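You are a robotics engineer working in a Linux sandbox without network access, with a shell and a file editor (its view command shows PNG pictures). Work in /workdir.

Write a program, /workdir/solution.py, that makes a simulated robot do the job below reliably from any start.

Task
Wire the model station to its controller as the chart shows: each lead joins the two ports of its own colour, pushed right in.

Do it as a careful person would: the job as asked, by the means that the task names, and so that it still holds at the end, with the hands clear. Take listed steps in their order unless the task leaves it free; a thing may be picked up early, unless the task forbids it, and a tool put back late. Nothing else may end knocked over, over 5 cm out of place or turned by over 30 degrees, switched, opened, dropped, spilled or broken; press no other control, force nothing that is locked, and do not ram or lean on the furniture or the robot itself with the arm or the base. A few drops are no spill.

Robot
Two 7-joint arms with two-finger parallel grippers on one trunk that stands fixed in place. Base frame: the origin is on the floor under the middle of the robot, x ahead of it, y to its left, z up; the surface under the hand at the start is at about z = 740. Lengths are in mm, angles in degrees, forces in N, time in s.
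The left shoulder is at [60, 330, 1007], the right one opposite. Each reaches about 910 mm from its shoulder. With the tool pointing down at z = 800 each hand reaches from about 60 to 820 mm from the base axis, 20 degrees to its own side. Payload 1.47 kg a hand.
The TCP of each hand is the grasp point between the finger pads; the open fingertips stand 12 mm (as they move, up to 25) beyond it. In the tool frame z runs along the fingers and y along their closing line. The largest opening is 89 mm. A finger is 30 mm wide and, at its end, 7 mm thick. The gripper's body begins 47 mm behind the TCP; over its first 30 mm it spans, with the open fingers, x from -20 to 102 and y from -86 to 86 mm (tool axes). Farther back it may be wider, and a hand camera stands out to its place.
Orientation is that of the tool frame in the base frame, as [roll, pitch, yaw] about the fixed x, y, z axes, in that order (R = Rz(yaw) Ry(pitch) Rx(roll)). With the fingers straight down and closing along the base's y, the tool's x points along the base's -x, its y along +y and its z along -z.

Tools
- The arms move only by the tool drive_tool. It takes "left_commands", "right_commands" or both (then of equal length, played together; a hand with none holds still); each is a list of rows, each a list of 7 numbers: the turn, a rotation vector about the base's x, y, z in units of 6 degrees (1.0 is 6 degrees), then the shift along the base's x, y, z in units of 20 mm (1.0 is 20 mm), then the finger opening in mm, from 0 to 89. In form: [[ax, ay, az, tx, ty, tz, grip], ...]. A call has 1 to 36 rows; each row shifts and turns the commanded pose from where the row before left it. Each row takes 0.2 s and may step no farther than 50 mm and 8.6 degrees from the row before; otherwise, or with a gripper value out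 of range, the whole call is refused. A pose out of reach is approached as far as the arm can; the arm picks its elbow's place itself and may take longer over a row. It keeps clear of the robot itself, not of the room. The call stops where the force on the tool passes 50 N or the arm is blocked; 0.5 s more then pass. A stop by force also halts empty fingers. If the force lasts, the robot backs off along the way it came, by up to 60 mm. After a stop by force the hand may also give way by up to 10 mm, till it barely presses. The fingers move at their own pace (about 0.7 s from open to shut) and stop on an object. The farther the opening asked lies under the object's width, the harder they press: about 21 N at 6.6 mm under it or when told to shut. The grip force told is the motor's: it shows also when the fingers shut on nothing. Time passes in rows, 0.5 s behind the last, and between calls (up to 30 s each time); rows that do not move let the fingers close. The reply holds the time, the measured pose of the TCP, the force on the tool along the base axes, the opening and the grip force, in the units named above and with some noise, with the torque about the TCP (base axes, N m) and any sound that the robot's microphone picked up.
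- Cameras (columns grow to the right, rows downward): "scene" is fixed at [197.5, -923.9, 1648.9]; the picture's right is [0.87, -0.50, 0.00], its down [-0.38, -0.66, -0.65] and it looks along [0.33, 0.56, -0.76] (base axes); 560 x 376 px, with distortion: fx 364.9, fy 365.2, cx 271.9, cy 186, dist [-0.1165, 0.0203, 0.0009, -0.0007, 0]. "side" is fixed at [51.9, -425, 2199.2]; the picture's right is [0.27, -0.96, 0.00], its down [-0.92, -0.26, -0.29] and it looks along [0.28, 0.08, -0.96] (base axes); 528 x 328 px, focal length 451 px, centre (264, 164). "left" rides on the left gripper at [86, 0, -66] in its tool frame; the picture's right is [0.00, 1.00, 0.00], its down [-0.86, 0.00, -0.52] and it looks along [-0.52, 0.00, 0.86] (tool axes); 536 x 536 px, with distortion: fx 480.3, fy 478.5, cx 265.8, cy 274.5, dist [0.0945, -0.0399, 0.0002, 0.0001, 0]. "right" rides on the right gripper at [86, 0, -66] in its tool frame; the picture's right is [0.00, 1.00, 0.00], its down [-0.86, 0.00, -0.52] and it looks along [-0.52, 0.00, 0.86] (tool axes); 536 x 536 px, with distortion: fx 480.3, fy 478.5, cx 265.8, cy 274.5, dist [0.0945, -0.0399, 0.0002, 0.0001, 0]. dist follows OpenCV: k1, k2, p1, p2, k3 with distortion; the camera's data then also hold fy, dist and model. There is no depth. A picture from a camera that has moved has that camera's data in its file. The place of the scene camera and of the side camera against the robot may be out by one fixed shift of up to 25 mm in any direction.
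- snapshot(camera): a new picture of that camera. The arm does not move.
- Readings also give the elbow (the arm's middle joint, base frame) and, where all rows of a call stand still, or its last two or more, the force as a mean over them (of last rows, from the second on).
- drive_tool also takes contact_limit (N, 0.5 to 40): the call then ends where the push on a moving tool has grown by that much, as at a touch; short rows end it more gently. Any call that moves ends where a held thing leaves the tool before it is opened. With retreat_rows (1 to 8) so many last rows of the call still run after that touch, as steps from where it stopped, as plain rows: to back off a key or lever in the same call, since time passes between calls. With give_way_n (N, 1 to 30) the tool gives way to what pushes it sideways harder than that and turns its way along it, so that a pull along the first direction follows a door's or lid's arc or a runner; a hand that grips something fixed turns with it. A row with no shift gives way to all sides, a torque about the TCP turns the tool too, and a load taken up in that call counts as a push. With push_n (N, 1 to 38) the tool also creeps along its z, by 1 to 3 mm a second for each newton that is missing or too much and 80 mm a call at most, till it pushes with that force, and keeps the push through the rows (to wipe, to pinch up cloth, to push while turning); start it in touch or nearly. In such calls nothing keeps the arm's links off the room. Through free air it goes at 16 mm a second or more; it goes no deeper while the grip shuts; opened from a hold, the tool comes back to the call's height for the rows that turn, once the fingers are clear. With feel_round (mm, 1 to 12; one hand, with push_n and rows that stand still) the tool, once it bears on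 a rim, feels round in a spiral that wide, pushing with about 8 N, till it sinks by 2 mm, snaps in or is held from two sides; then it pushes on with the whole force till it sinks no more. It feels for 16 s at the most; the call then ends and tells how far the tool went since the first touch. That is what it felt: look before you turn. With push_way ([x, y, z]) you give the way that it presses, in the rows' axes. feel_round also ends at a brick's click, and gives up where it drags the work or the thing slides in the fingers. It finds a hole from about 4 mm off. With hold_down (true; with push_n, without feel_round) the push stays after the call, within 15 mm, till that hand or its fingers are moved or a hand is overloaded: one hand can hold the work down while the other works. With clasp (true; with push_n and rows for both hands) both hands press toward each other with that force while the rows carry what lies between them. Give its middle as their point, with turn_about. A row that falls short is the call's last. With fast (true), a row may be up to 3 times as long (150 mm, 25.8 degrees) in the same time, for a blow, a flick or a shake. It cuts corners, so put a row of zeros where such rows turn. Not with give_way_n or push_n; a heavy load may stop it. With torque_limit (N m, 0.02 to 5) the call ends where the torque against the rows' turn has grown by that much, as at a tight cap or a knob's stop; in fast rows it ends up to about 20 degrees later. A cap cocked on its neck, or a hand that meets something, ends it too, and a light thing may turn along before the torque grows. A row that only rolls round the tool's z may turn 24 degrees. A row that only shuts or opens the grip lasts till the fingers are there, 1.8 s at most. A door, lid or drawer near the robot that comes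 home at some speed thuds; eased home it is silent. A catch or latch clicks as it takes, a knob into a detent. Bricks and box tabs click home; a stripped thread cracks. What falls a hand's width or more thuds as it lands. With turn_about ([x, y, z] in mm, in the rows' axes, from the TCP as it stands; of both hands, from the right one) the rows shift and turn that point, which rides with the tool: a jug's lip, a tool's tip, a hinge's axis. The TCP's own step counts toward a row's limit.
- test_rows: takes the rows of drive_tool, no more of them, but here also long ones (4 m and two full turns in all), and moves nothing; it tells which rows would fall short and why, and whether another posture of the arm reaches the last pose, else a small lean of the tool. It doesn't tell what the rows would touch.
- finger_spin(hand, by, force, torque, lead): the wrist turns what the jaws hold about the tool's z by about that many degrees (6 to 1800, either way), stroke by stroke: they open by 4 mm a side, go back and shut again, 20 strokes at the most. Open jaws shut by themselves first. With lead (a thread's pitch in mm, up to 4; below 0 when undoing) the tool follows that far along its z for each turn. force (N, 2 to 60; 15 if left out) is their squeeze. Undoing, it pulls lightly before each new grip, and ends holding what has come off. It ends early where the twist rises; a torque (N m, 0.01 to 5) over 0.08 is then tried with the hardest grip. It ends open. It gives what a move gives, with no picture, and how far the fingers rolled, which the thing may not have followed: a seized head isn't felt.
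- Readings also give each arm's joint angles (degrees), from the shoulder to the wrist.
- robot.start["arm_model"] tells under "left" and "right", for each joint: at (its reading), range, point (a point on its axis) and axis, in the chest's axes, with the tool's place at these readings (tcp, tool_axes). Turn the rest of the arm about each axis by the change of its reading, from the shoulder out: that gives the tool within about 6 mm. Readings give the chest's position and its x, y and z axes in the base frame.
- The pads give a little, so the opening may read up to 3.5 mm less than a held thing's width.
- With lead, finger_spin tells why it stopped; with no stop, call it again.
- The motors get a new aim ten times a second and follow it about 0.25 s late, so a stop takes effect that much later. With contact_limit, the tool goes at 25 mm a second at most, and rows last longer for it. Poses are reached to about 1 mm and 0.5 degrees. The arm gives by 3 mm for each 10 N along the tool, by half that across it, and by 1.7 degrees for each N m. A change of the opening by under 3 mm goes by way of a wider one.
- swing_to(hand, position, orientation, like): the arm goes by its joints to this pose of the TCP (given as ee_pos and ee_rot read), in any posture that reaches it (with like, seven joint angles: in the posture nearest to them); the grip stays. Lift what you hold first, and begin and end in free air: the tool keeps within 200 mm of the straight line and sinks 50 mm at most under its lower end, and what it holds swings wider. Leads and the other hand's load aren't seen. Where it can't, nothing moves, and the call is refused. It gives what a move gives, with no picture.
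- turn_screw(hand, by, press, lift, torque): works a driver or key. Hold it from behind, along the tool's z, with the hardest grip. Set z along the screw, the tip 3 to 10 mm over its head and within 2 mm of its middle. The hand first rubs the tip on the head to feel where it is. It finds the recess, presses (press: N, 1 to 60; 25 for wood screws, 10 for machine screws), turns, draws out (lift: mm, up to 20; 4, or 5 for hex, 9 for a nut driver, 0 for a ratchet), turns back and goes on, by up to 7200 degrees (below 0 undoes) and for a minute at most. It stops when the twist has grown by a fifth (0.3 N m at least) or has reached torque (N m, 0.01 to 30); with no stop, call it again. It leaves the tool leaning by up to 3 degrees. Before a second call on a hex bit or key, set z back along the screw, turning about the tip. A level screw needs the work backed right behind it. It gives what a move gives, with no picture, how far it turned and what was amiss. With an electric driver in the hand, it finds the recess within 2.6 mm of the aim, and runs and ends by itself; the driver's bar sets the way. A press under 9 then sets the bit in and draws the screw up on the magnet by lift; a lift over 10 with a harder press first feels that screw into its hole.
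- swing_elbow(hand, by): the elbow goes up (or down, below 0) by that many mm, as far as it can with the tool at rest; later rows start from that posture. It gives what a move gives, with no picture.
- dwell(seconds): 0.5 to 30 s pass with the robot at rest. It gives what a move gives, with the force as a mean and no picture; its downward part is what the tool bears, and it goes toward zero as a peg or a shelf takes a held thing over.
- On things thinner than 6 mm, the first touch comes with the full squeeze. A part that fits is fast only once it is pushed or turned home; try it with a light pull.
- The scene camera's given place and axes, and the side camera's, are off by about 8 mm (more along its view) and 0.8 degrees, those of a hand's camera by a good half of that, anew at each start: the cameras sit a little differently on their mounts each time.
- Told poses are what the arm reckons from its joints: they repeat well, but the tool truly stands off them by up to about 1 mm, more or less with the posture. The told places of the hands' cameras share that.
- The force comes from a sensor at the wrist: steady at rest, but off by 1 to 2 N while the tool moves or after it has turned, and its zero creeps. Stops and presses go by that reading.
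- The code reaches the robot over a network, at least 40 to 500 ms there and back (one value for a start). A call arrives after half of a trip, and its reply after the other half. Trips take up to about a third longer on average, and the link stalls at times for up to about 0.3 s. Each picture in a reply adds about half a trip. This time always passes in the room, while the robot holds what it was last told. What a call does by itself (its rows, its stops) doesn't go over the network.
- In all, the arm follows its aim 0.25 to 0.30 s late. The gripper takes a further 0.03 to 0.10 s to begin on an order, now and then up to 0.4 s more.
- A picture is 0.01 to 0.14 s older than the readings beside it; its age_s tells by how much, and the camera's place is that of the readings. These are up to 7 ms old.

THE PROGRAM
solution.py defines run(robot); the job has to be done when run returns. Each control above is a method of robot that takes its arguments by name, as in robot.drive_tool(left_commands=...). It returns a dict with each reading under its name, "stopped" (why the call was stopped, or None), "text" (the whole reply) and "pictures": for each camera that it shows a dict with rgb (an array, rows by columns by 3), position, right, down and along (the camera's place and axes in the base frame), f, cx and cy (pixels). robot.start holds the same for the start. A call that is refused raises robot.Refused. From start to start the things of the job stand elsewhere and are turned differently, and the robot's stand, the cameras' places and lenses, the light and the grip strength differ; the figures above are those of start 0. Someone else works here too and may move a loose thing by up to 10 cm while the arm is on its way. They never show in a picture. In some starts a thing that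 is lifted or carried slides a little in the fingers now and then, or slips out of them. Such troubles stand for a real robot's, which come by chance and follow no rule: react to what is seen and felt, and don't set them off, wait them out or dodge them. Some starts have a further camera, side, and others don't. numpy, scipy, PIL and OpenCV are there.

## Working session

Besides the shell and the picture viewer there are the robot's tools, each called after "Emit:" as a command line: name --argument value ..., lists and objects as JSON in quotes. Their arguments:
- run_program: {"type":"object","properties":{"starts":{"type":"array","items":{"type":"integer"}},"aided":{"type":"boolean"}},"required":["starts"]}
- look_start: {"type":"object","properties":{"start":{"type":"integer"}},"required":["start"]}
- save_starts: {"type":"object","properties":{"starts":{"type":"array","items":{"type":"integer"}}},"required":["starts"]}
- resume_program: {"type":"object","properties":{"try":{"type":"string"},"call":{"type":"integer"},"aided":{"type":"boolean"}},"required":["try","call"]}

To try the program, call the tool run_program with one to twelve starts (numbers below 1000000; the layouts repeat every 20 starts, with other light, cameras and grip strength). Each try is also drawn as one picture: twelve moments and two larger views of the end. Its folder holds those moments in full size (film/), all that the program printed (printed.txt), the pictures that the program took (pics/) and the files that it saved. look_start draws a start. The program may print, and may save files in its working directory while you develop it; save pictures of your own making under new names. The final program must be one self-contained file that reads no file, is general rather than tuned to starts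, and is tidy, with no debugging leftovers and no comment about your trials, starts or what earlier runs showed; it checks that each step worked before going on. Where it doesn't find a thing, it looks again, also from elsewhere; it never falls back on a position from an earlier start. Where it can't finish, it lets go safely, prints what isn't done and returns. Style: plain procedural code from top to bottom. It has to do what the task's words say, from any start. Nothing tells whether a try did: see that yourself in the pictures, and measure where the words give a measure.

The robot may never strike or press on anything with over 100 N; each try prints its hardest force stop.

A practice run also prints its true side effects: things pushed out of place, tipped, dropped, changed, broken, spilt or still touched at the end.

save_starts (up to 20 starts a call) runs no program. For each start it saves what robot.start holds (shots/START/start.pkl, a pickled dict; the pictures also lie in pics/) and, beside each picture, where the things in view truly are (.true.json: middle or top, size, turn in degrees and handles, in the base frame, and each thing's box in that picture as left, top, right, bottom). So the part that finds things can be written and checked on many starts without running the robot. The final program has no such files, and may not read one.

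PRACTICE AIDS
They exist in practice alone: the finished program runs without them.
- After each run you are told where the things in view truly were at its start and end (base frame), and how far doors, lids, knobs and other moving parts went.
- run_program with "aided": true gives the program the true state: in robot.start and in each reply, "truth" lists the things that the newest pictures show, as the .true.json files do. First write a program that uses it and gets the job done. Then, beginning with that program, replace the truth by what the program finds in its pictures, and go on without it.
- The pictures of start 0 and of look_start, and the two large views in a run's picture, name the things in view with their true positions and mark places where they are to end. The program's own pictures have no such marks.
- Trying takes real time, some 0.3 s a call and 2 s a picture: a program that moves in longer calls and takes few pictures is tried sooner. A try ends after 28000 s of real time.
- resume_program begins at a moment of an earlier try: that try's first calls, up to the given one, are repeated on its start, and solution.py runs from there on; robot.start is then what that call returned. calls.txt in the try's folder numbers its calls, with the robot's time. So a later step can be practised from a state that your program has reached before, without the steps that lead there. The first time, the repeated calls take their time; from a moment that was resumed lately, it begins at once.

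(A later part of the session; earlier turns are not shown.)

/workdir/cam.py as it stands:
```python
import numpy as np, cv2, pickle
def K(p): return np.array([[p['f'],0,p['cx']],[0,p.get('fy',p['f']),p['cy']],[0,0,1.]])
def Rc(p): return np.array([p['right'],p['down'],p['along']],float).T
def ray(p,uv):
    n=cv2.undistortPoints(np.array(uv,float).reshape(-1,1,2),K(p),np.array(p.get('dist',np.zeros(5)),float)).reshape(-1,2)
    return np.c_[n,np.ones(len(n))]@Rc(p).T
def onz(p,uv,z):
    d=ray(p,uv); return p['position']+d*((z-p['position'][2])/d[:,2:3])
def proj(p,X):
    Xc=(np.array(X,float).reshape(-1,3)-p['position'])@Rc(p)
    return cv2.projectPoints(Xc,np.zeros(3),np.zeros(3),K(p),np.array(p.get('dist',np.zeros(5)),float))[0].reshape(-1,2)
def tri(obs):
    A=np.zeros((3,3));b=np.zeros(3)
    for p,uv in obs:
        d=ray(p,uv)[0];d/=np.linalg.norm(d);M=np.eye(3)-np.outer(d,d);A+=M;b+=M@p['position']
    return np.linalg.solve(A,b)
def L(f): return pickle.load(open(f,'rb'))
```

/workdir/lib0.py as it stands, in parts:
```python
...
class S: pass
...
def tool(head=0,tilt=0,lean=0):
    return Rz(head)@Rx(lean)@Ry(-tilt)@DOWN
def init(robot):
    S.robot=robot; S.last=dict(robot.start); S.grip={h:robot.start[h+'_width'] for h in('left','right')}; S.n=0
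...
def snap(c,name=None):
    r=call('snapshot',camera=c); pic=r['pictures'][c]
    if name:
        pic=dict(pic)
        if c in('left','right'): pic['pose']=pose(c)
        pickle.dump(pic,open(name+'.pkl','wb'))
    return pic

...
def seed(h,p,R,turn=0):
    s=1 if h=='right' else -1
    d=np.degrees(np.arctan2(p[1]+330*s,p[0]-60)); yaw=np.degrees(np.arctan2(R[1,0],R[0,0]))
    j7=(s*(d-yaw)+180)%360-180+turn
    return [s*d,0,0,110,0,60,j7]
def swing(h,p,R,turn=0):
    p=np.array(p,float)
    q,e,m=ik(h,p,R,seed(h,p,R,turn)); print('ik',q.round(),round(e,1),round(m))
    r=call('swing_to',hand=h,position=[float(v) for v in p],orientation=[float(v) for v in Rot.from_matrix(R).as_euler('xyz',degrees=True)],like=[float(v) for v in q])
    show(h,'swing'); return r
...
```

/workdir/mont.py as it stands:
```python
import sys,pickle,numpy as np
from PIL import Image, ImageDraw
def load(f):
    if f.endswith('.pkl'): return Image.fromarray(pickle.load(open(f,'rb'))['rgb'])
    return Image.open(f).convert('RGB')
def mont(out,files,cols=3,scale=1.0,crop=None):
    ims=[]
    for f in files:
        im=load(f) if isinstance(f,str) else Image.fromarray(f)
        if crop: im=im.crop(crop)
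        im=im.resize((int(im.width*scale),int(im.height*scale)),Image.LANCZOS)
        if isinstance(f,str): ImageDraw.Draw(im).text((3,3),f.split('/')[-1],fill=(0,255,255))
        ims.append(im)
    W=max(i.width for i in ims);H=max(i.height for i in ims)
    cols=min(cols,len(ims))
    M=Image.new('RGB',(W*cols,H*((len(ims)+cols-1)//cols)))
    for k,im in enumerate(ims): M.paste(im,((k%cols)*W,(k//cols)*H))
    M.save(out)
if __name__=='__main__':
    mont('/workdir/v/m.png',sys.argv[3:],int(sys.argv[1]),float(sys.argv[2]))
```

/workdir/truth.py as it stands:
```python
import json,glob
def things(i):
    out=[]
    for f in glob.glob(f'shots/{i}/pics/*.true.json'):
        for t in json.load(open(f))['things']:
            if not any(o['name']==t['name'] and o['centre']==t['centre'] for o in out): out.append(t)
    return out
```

View /workdir/v/m.png

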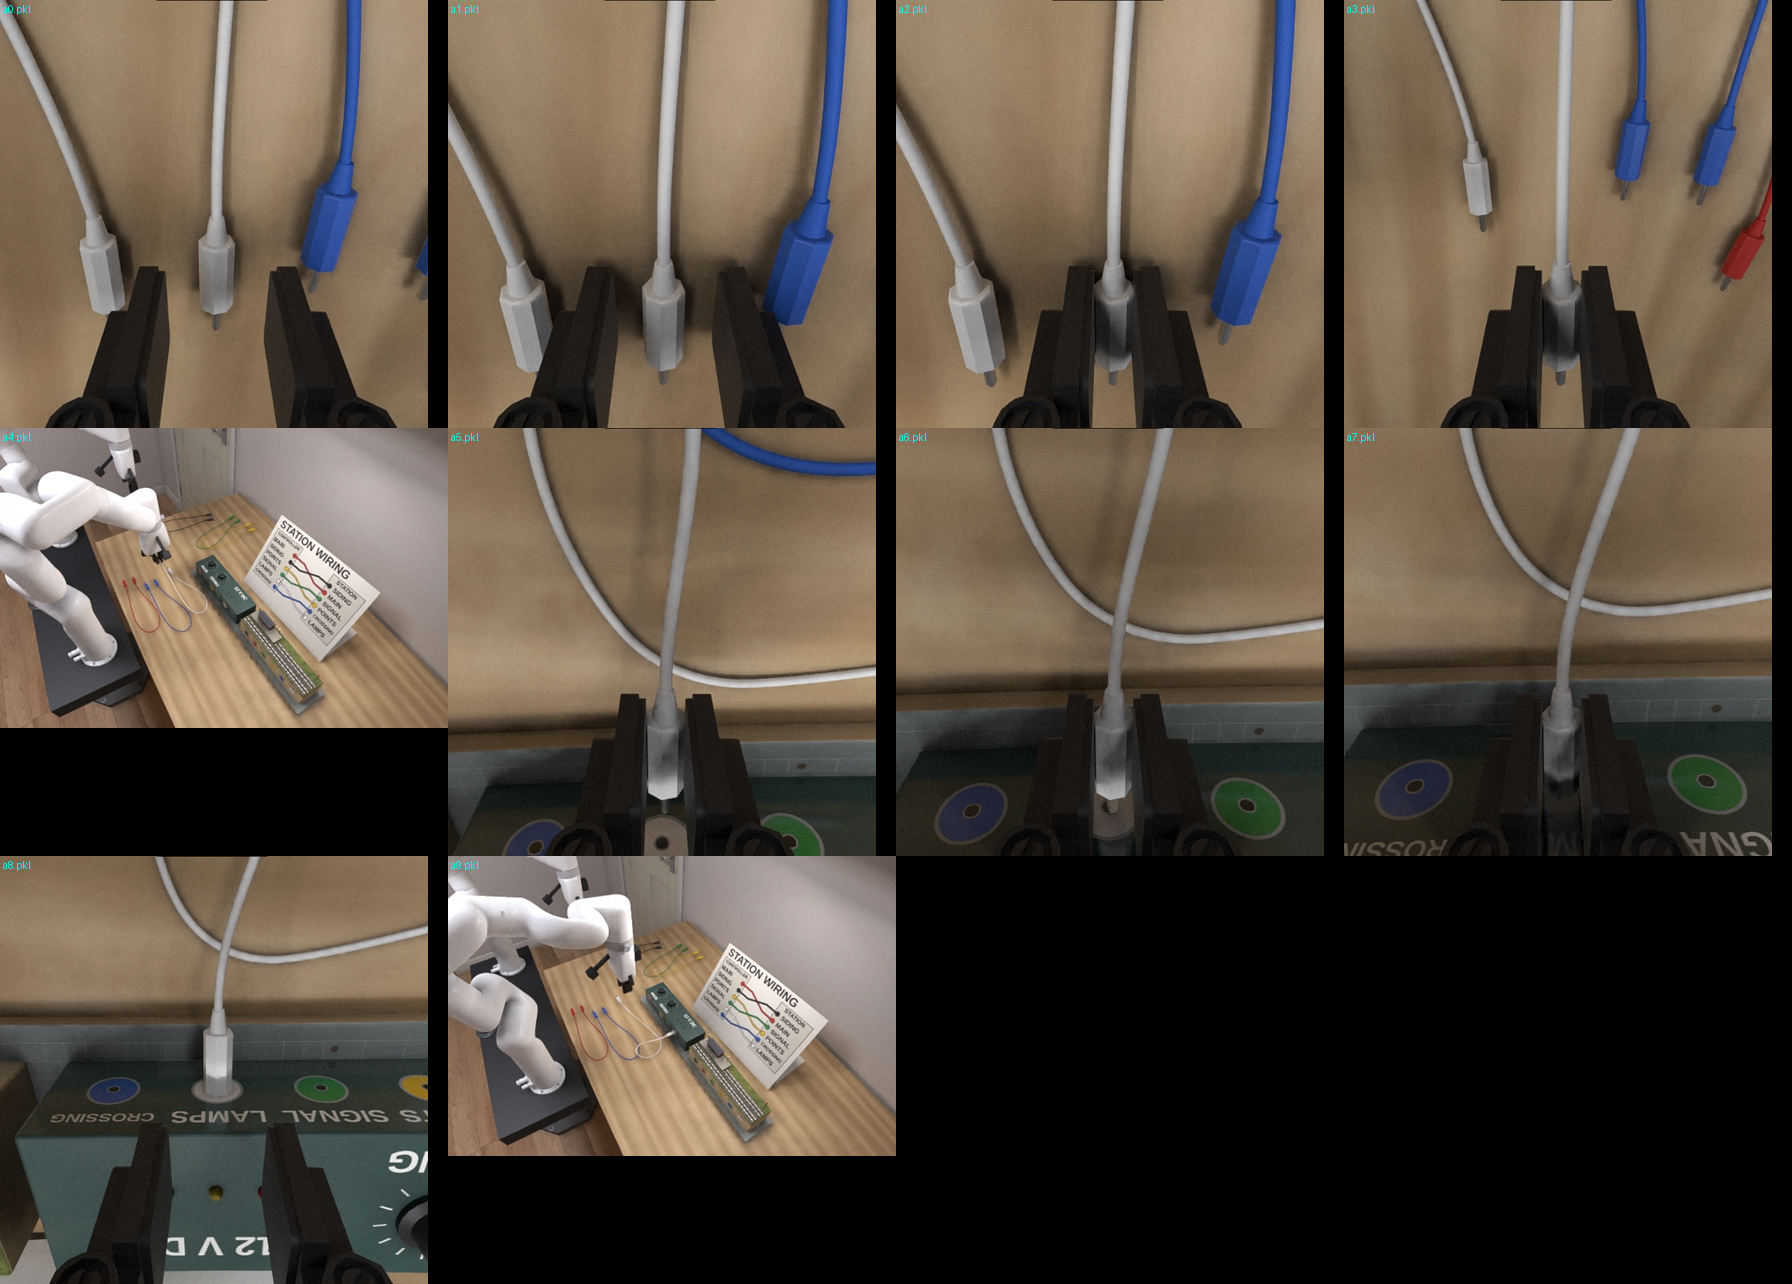

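```bash
cd /workdir; python3 -c "
from cam import *
np.set_printoptions(precision=1,suppress=True)
D='runs/002_start0/'
a1,b0,b1,b2,b3,b4,b5,c0,c1=[L(D+n+'.pkl') for n in 'a1 b0 b1 b2 b3 b4 b5 c0 c1'.split()]
D='runs/003_start0/'
A=[L(D+'a%d.pkl'%i) for i in range(9)]
def c(x,y): return ((x%448)/0.8,(y%428)/0.8)
obs=[(a1,(110,331)),(b1,(1453-1072,381)),(A[6],c(1246,805)),(A[7],c(1707,783)),(A[8],c(321,1088))]
X=tri(obs);print('grn',X,[proj(p,X)[0]-uv for p,uv in obs])
obs=[(b1,(1198-1072,385)),(A[6],c(971,809)),(A[7],c(1415,786)),(A[8],c(113,1090))]
X=tri(obs);print('blue',X,[proj(p,X)[0]-uv for p,uv in obs])
for k in (5,6,7,8): print(A[k]['pose'][0],A[k]['position'])
"; python3 -c "
from mont import *
mont('v/m.png',['runs/003_start0/a%d.pkl'%i for i in (3,5,6,7)],4,3,(200,300,340,536))
mont('v/m2.png',['runs/003_start0/a8.pkl'],4,3,(200,150,340,386))
a=Image.open('v/m.png');b=Image.open('v/m2.png');M=Image.new('RGB',(a.width+b.width,a.height));M.paste(a,(0,0));M.paste(b,(a.width,0));M.save('v/m.png')"
```

```text
grn [ 510.5 -358.   782. ] [array([4.7, 3. ]), array([-1.7,  3.4]), array([-0.5,  1.9]), array([-4.2,  0.7]), array([ -1.2, -10. ])]
blue [ 518.2 -453.5  777.7] [array([ 0.6, -1.5]), array([3.6, 1.4]), array([1.7, 2.9]), array([-4.8, -2.1])]
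[ 460.3 -404.8  803. ] [ 373.1 -404.2  869.1]
[ 481.1 -404.3  802.2] [ 394.5 -405.   869.1]
[ 494.9 -405.5  801.8] [ 409.3 -406.3  870.1]
[ 509.1 -405.3  862. ] [ 423.9 -405.7  930. ]
```

View /workdir/v/m.png

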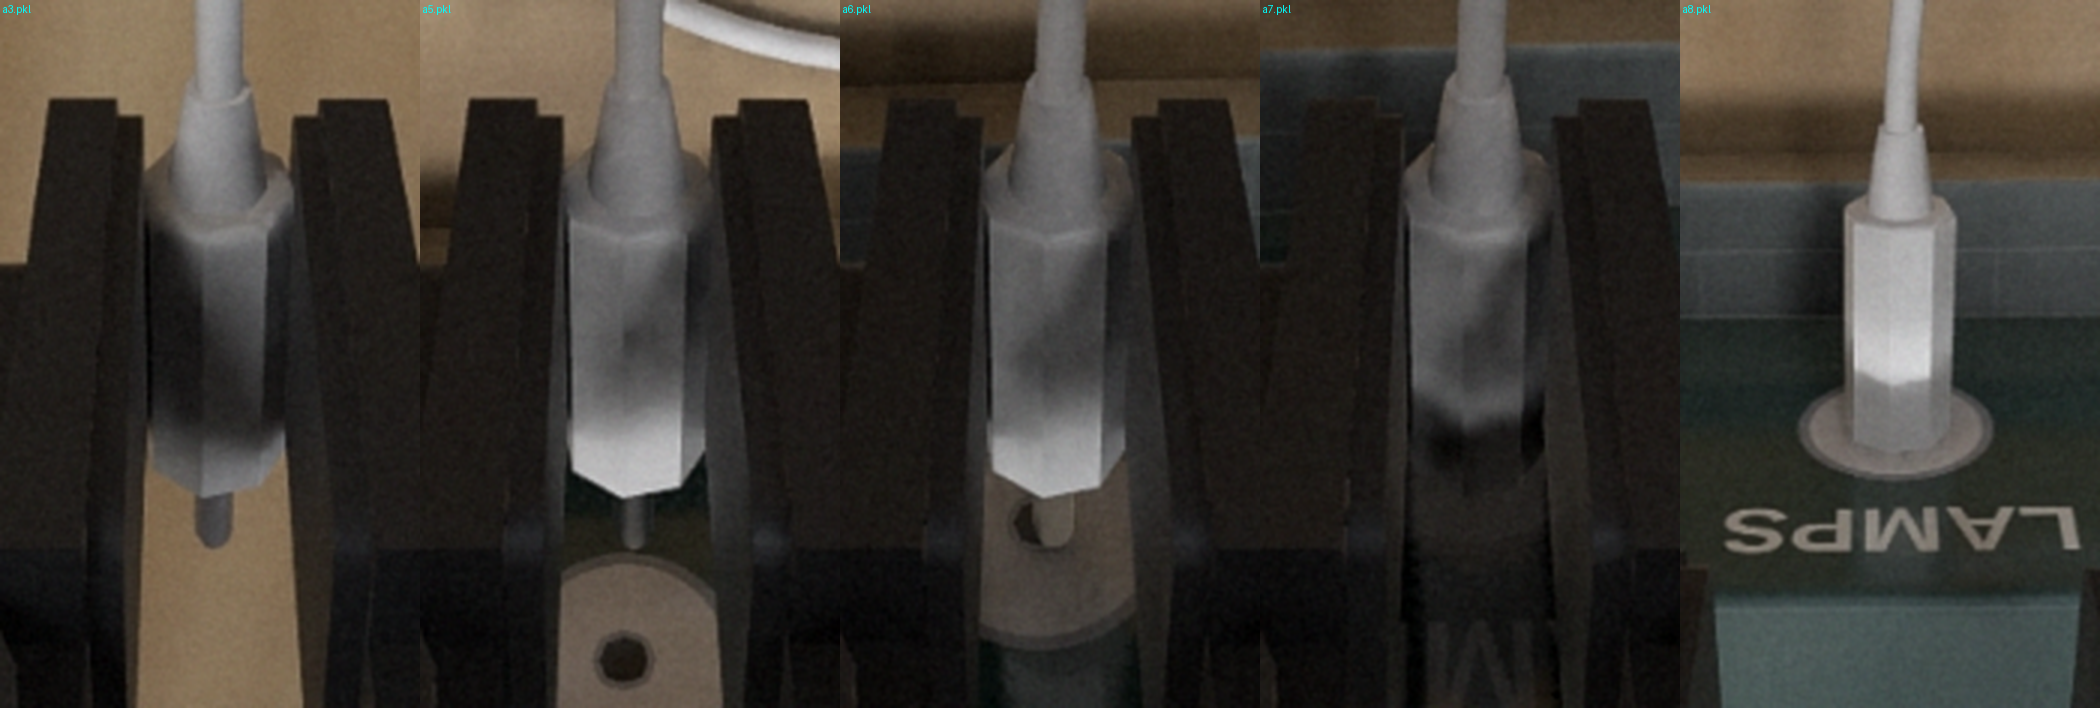

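```bash
cd /workdir
python3 -c "
from mont import *
import pickle
ims=[]
for i,c in [(0,'left'),(4,'right'),(7,'left'),(9,'right')]:
    r=pickle.load(open(f'shots/{i}/start.pkl','rb'))['pictures'][c]['rgb']
    r=(255*(r/255.)**0.5).astype(np.uint8)
    ims.append(np.hstack([r[330:,:125],r[330:,-125:]]))
mont('v/m.png',ims,2,3)"
```

```text
(no output)
```

View /workdir/v/m.png

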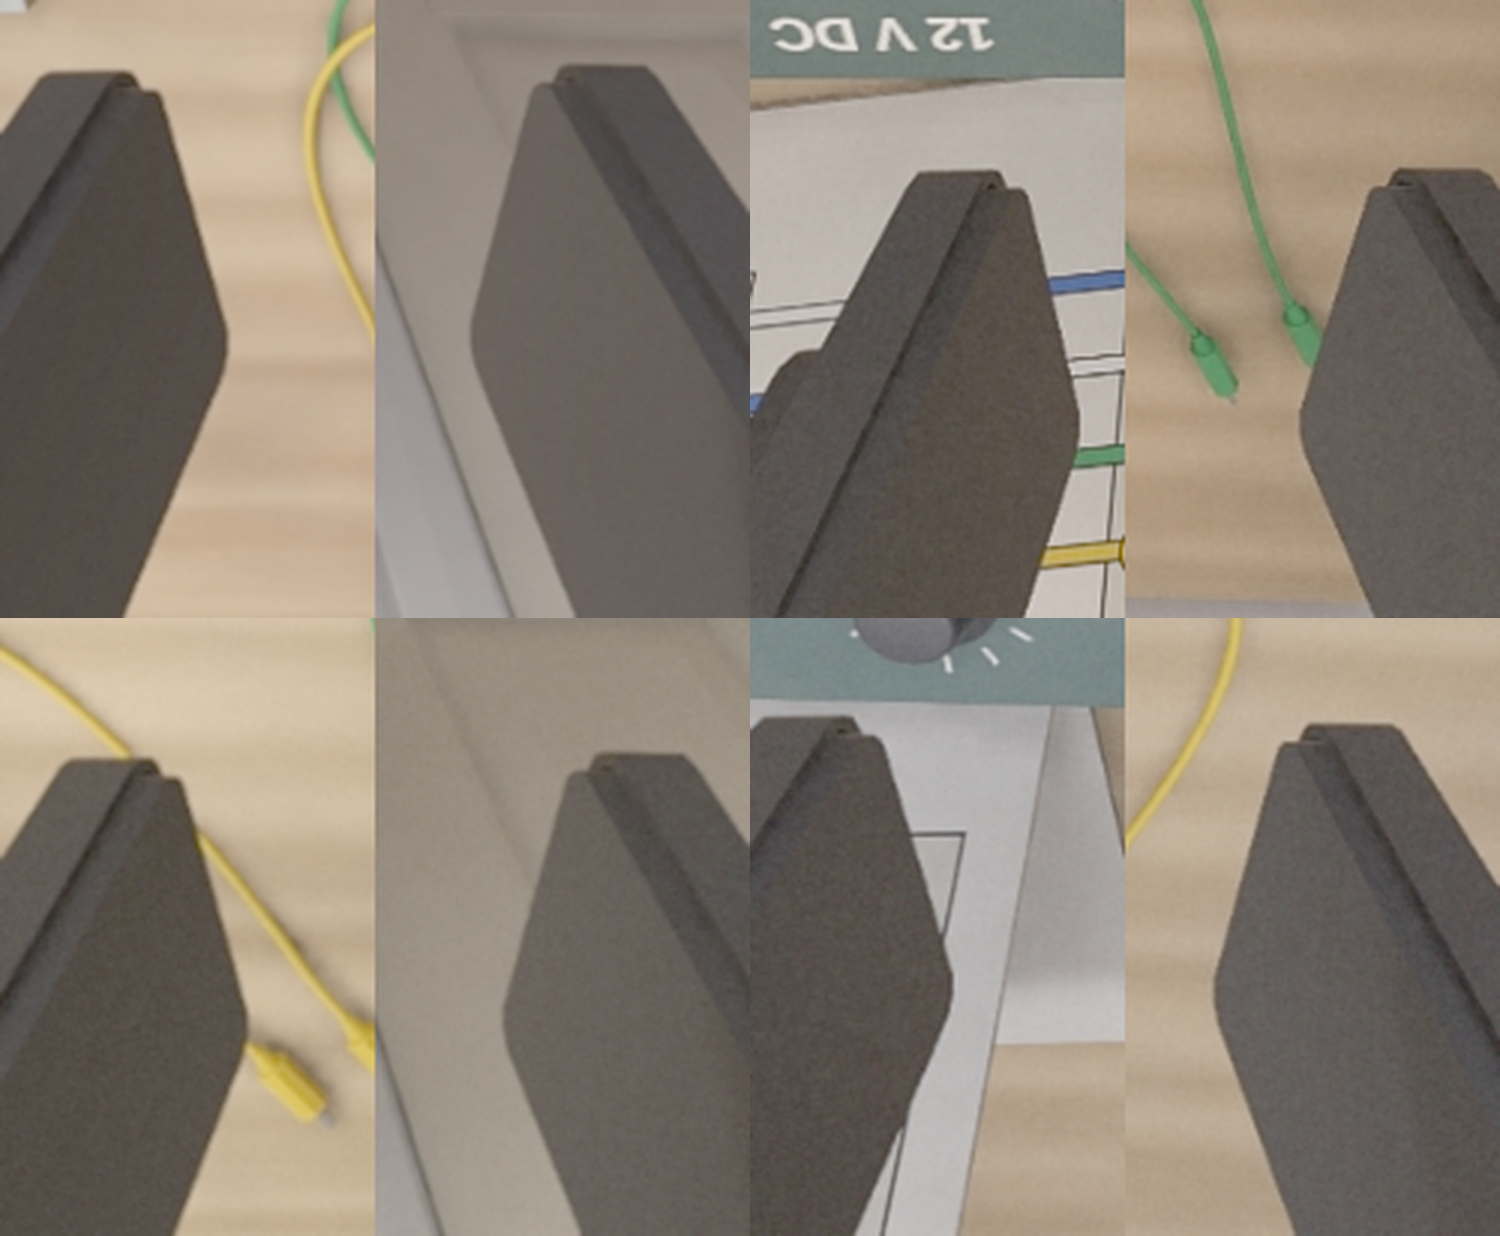

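```bash
cd /workdir; cat > solution.py <<'E'
import sys,os,time
sys.path.insert(0,'/workdir')
from lib0 import *
def sw(h,p,R,br=0):
    p=np.array(p,float)
    s=seed(h,p,R)
    t=0
    if br>0 and s[6]<-100: t=360
    if br<0 and s[6]>100: t=-360
    try: swing(h,p,R,t); return True
    except S.robot.Refused as e: print('refused',p,e); return False
def run(robot):
    init(robot); t=time.time()
    pickle.dump(robot.start,open('start.pkl','wb'))
    sw('left',[250,560,1080],tool(90))
    h='right'
    for i,y in enumerate([60,-140,-330,-520,-700]):
        if sw(h,[400,y,980],tool(0,20),-1 if y>-400 else 1): snap(h,f'p{i}')
    for i,y in enumerate([-680,-560,-440,-320,-200,-80,40]):
        if sw(h,[440,y,870],tool(15 if y>-400 else 0,12) if y<-100 else tool(20+(y+100)*.3,12),1): snap(h,f'q{i}')
    sw(h,[400,0,1000],tool(70),1)
    for i,y in enumerate([80,-170,-420]):
        if sw(h,[350,y,1050],tool(90),1): snap(h,f't{i}')
    sw(h,[250,-560,1080],tool(0),1)
    h='left'
    for i,y in enumerate([350,50]):
        if sw(h,[580,y,1080],tool(20 if y>200 else 0),-1): snap(h,f'l{i}')
    print(time.time()-t)
E
```

```text
(no output)
```

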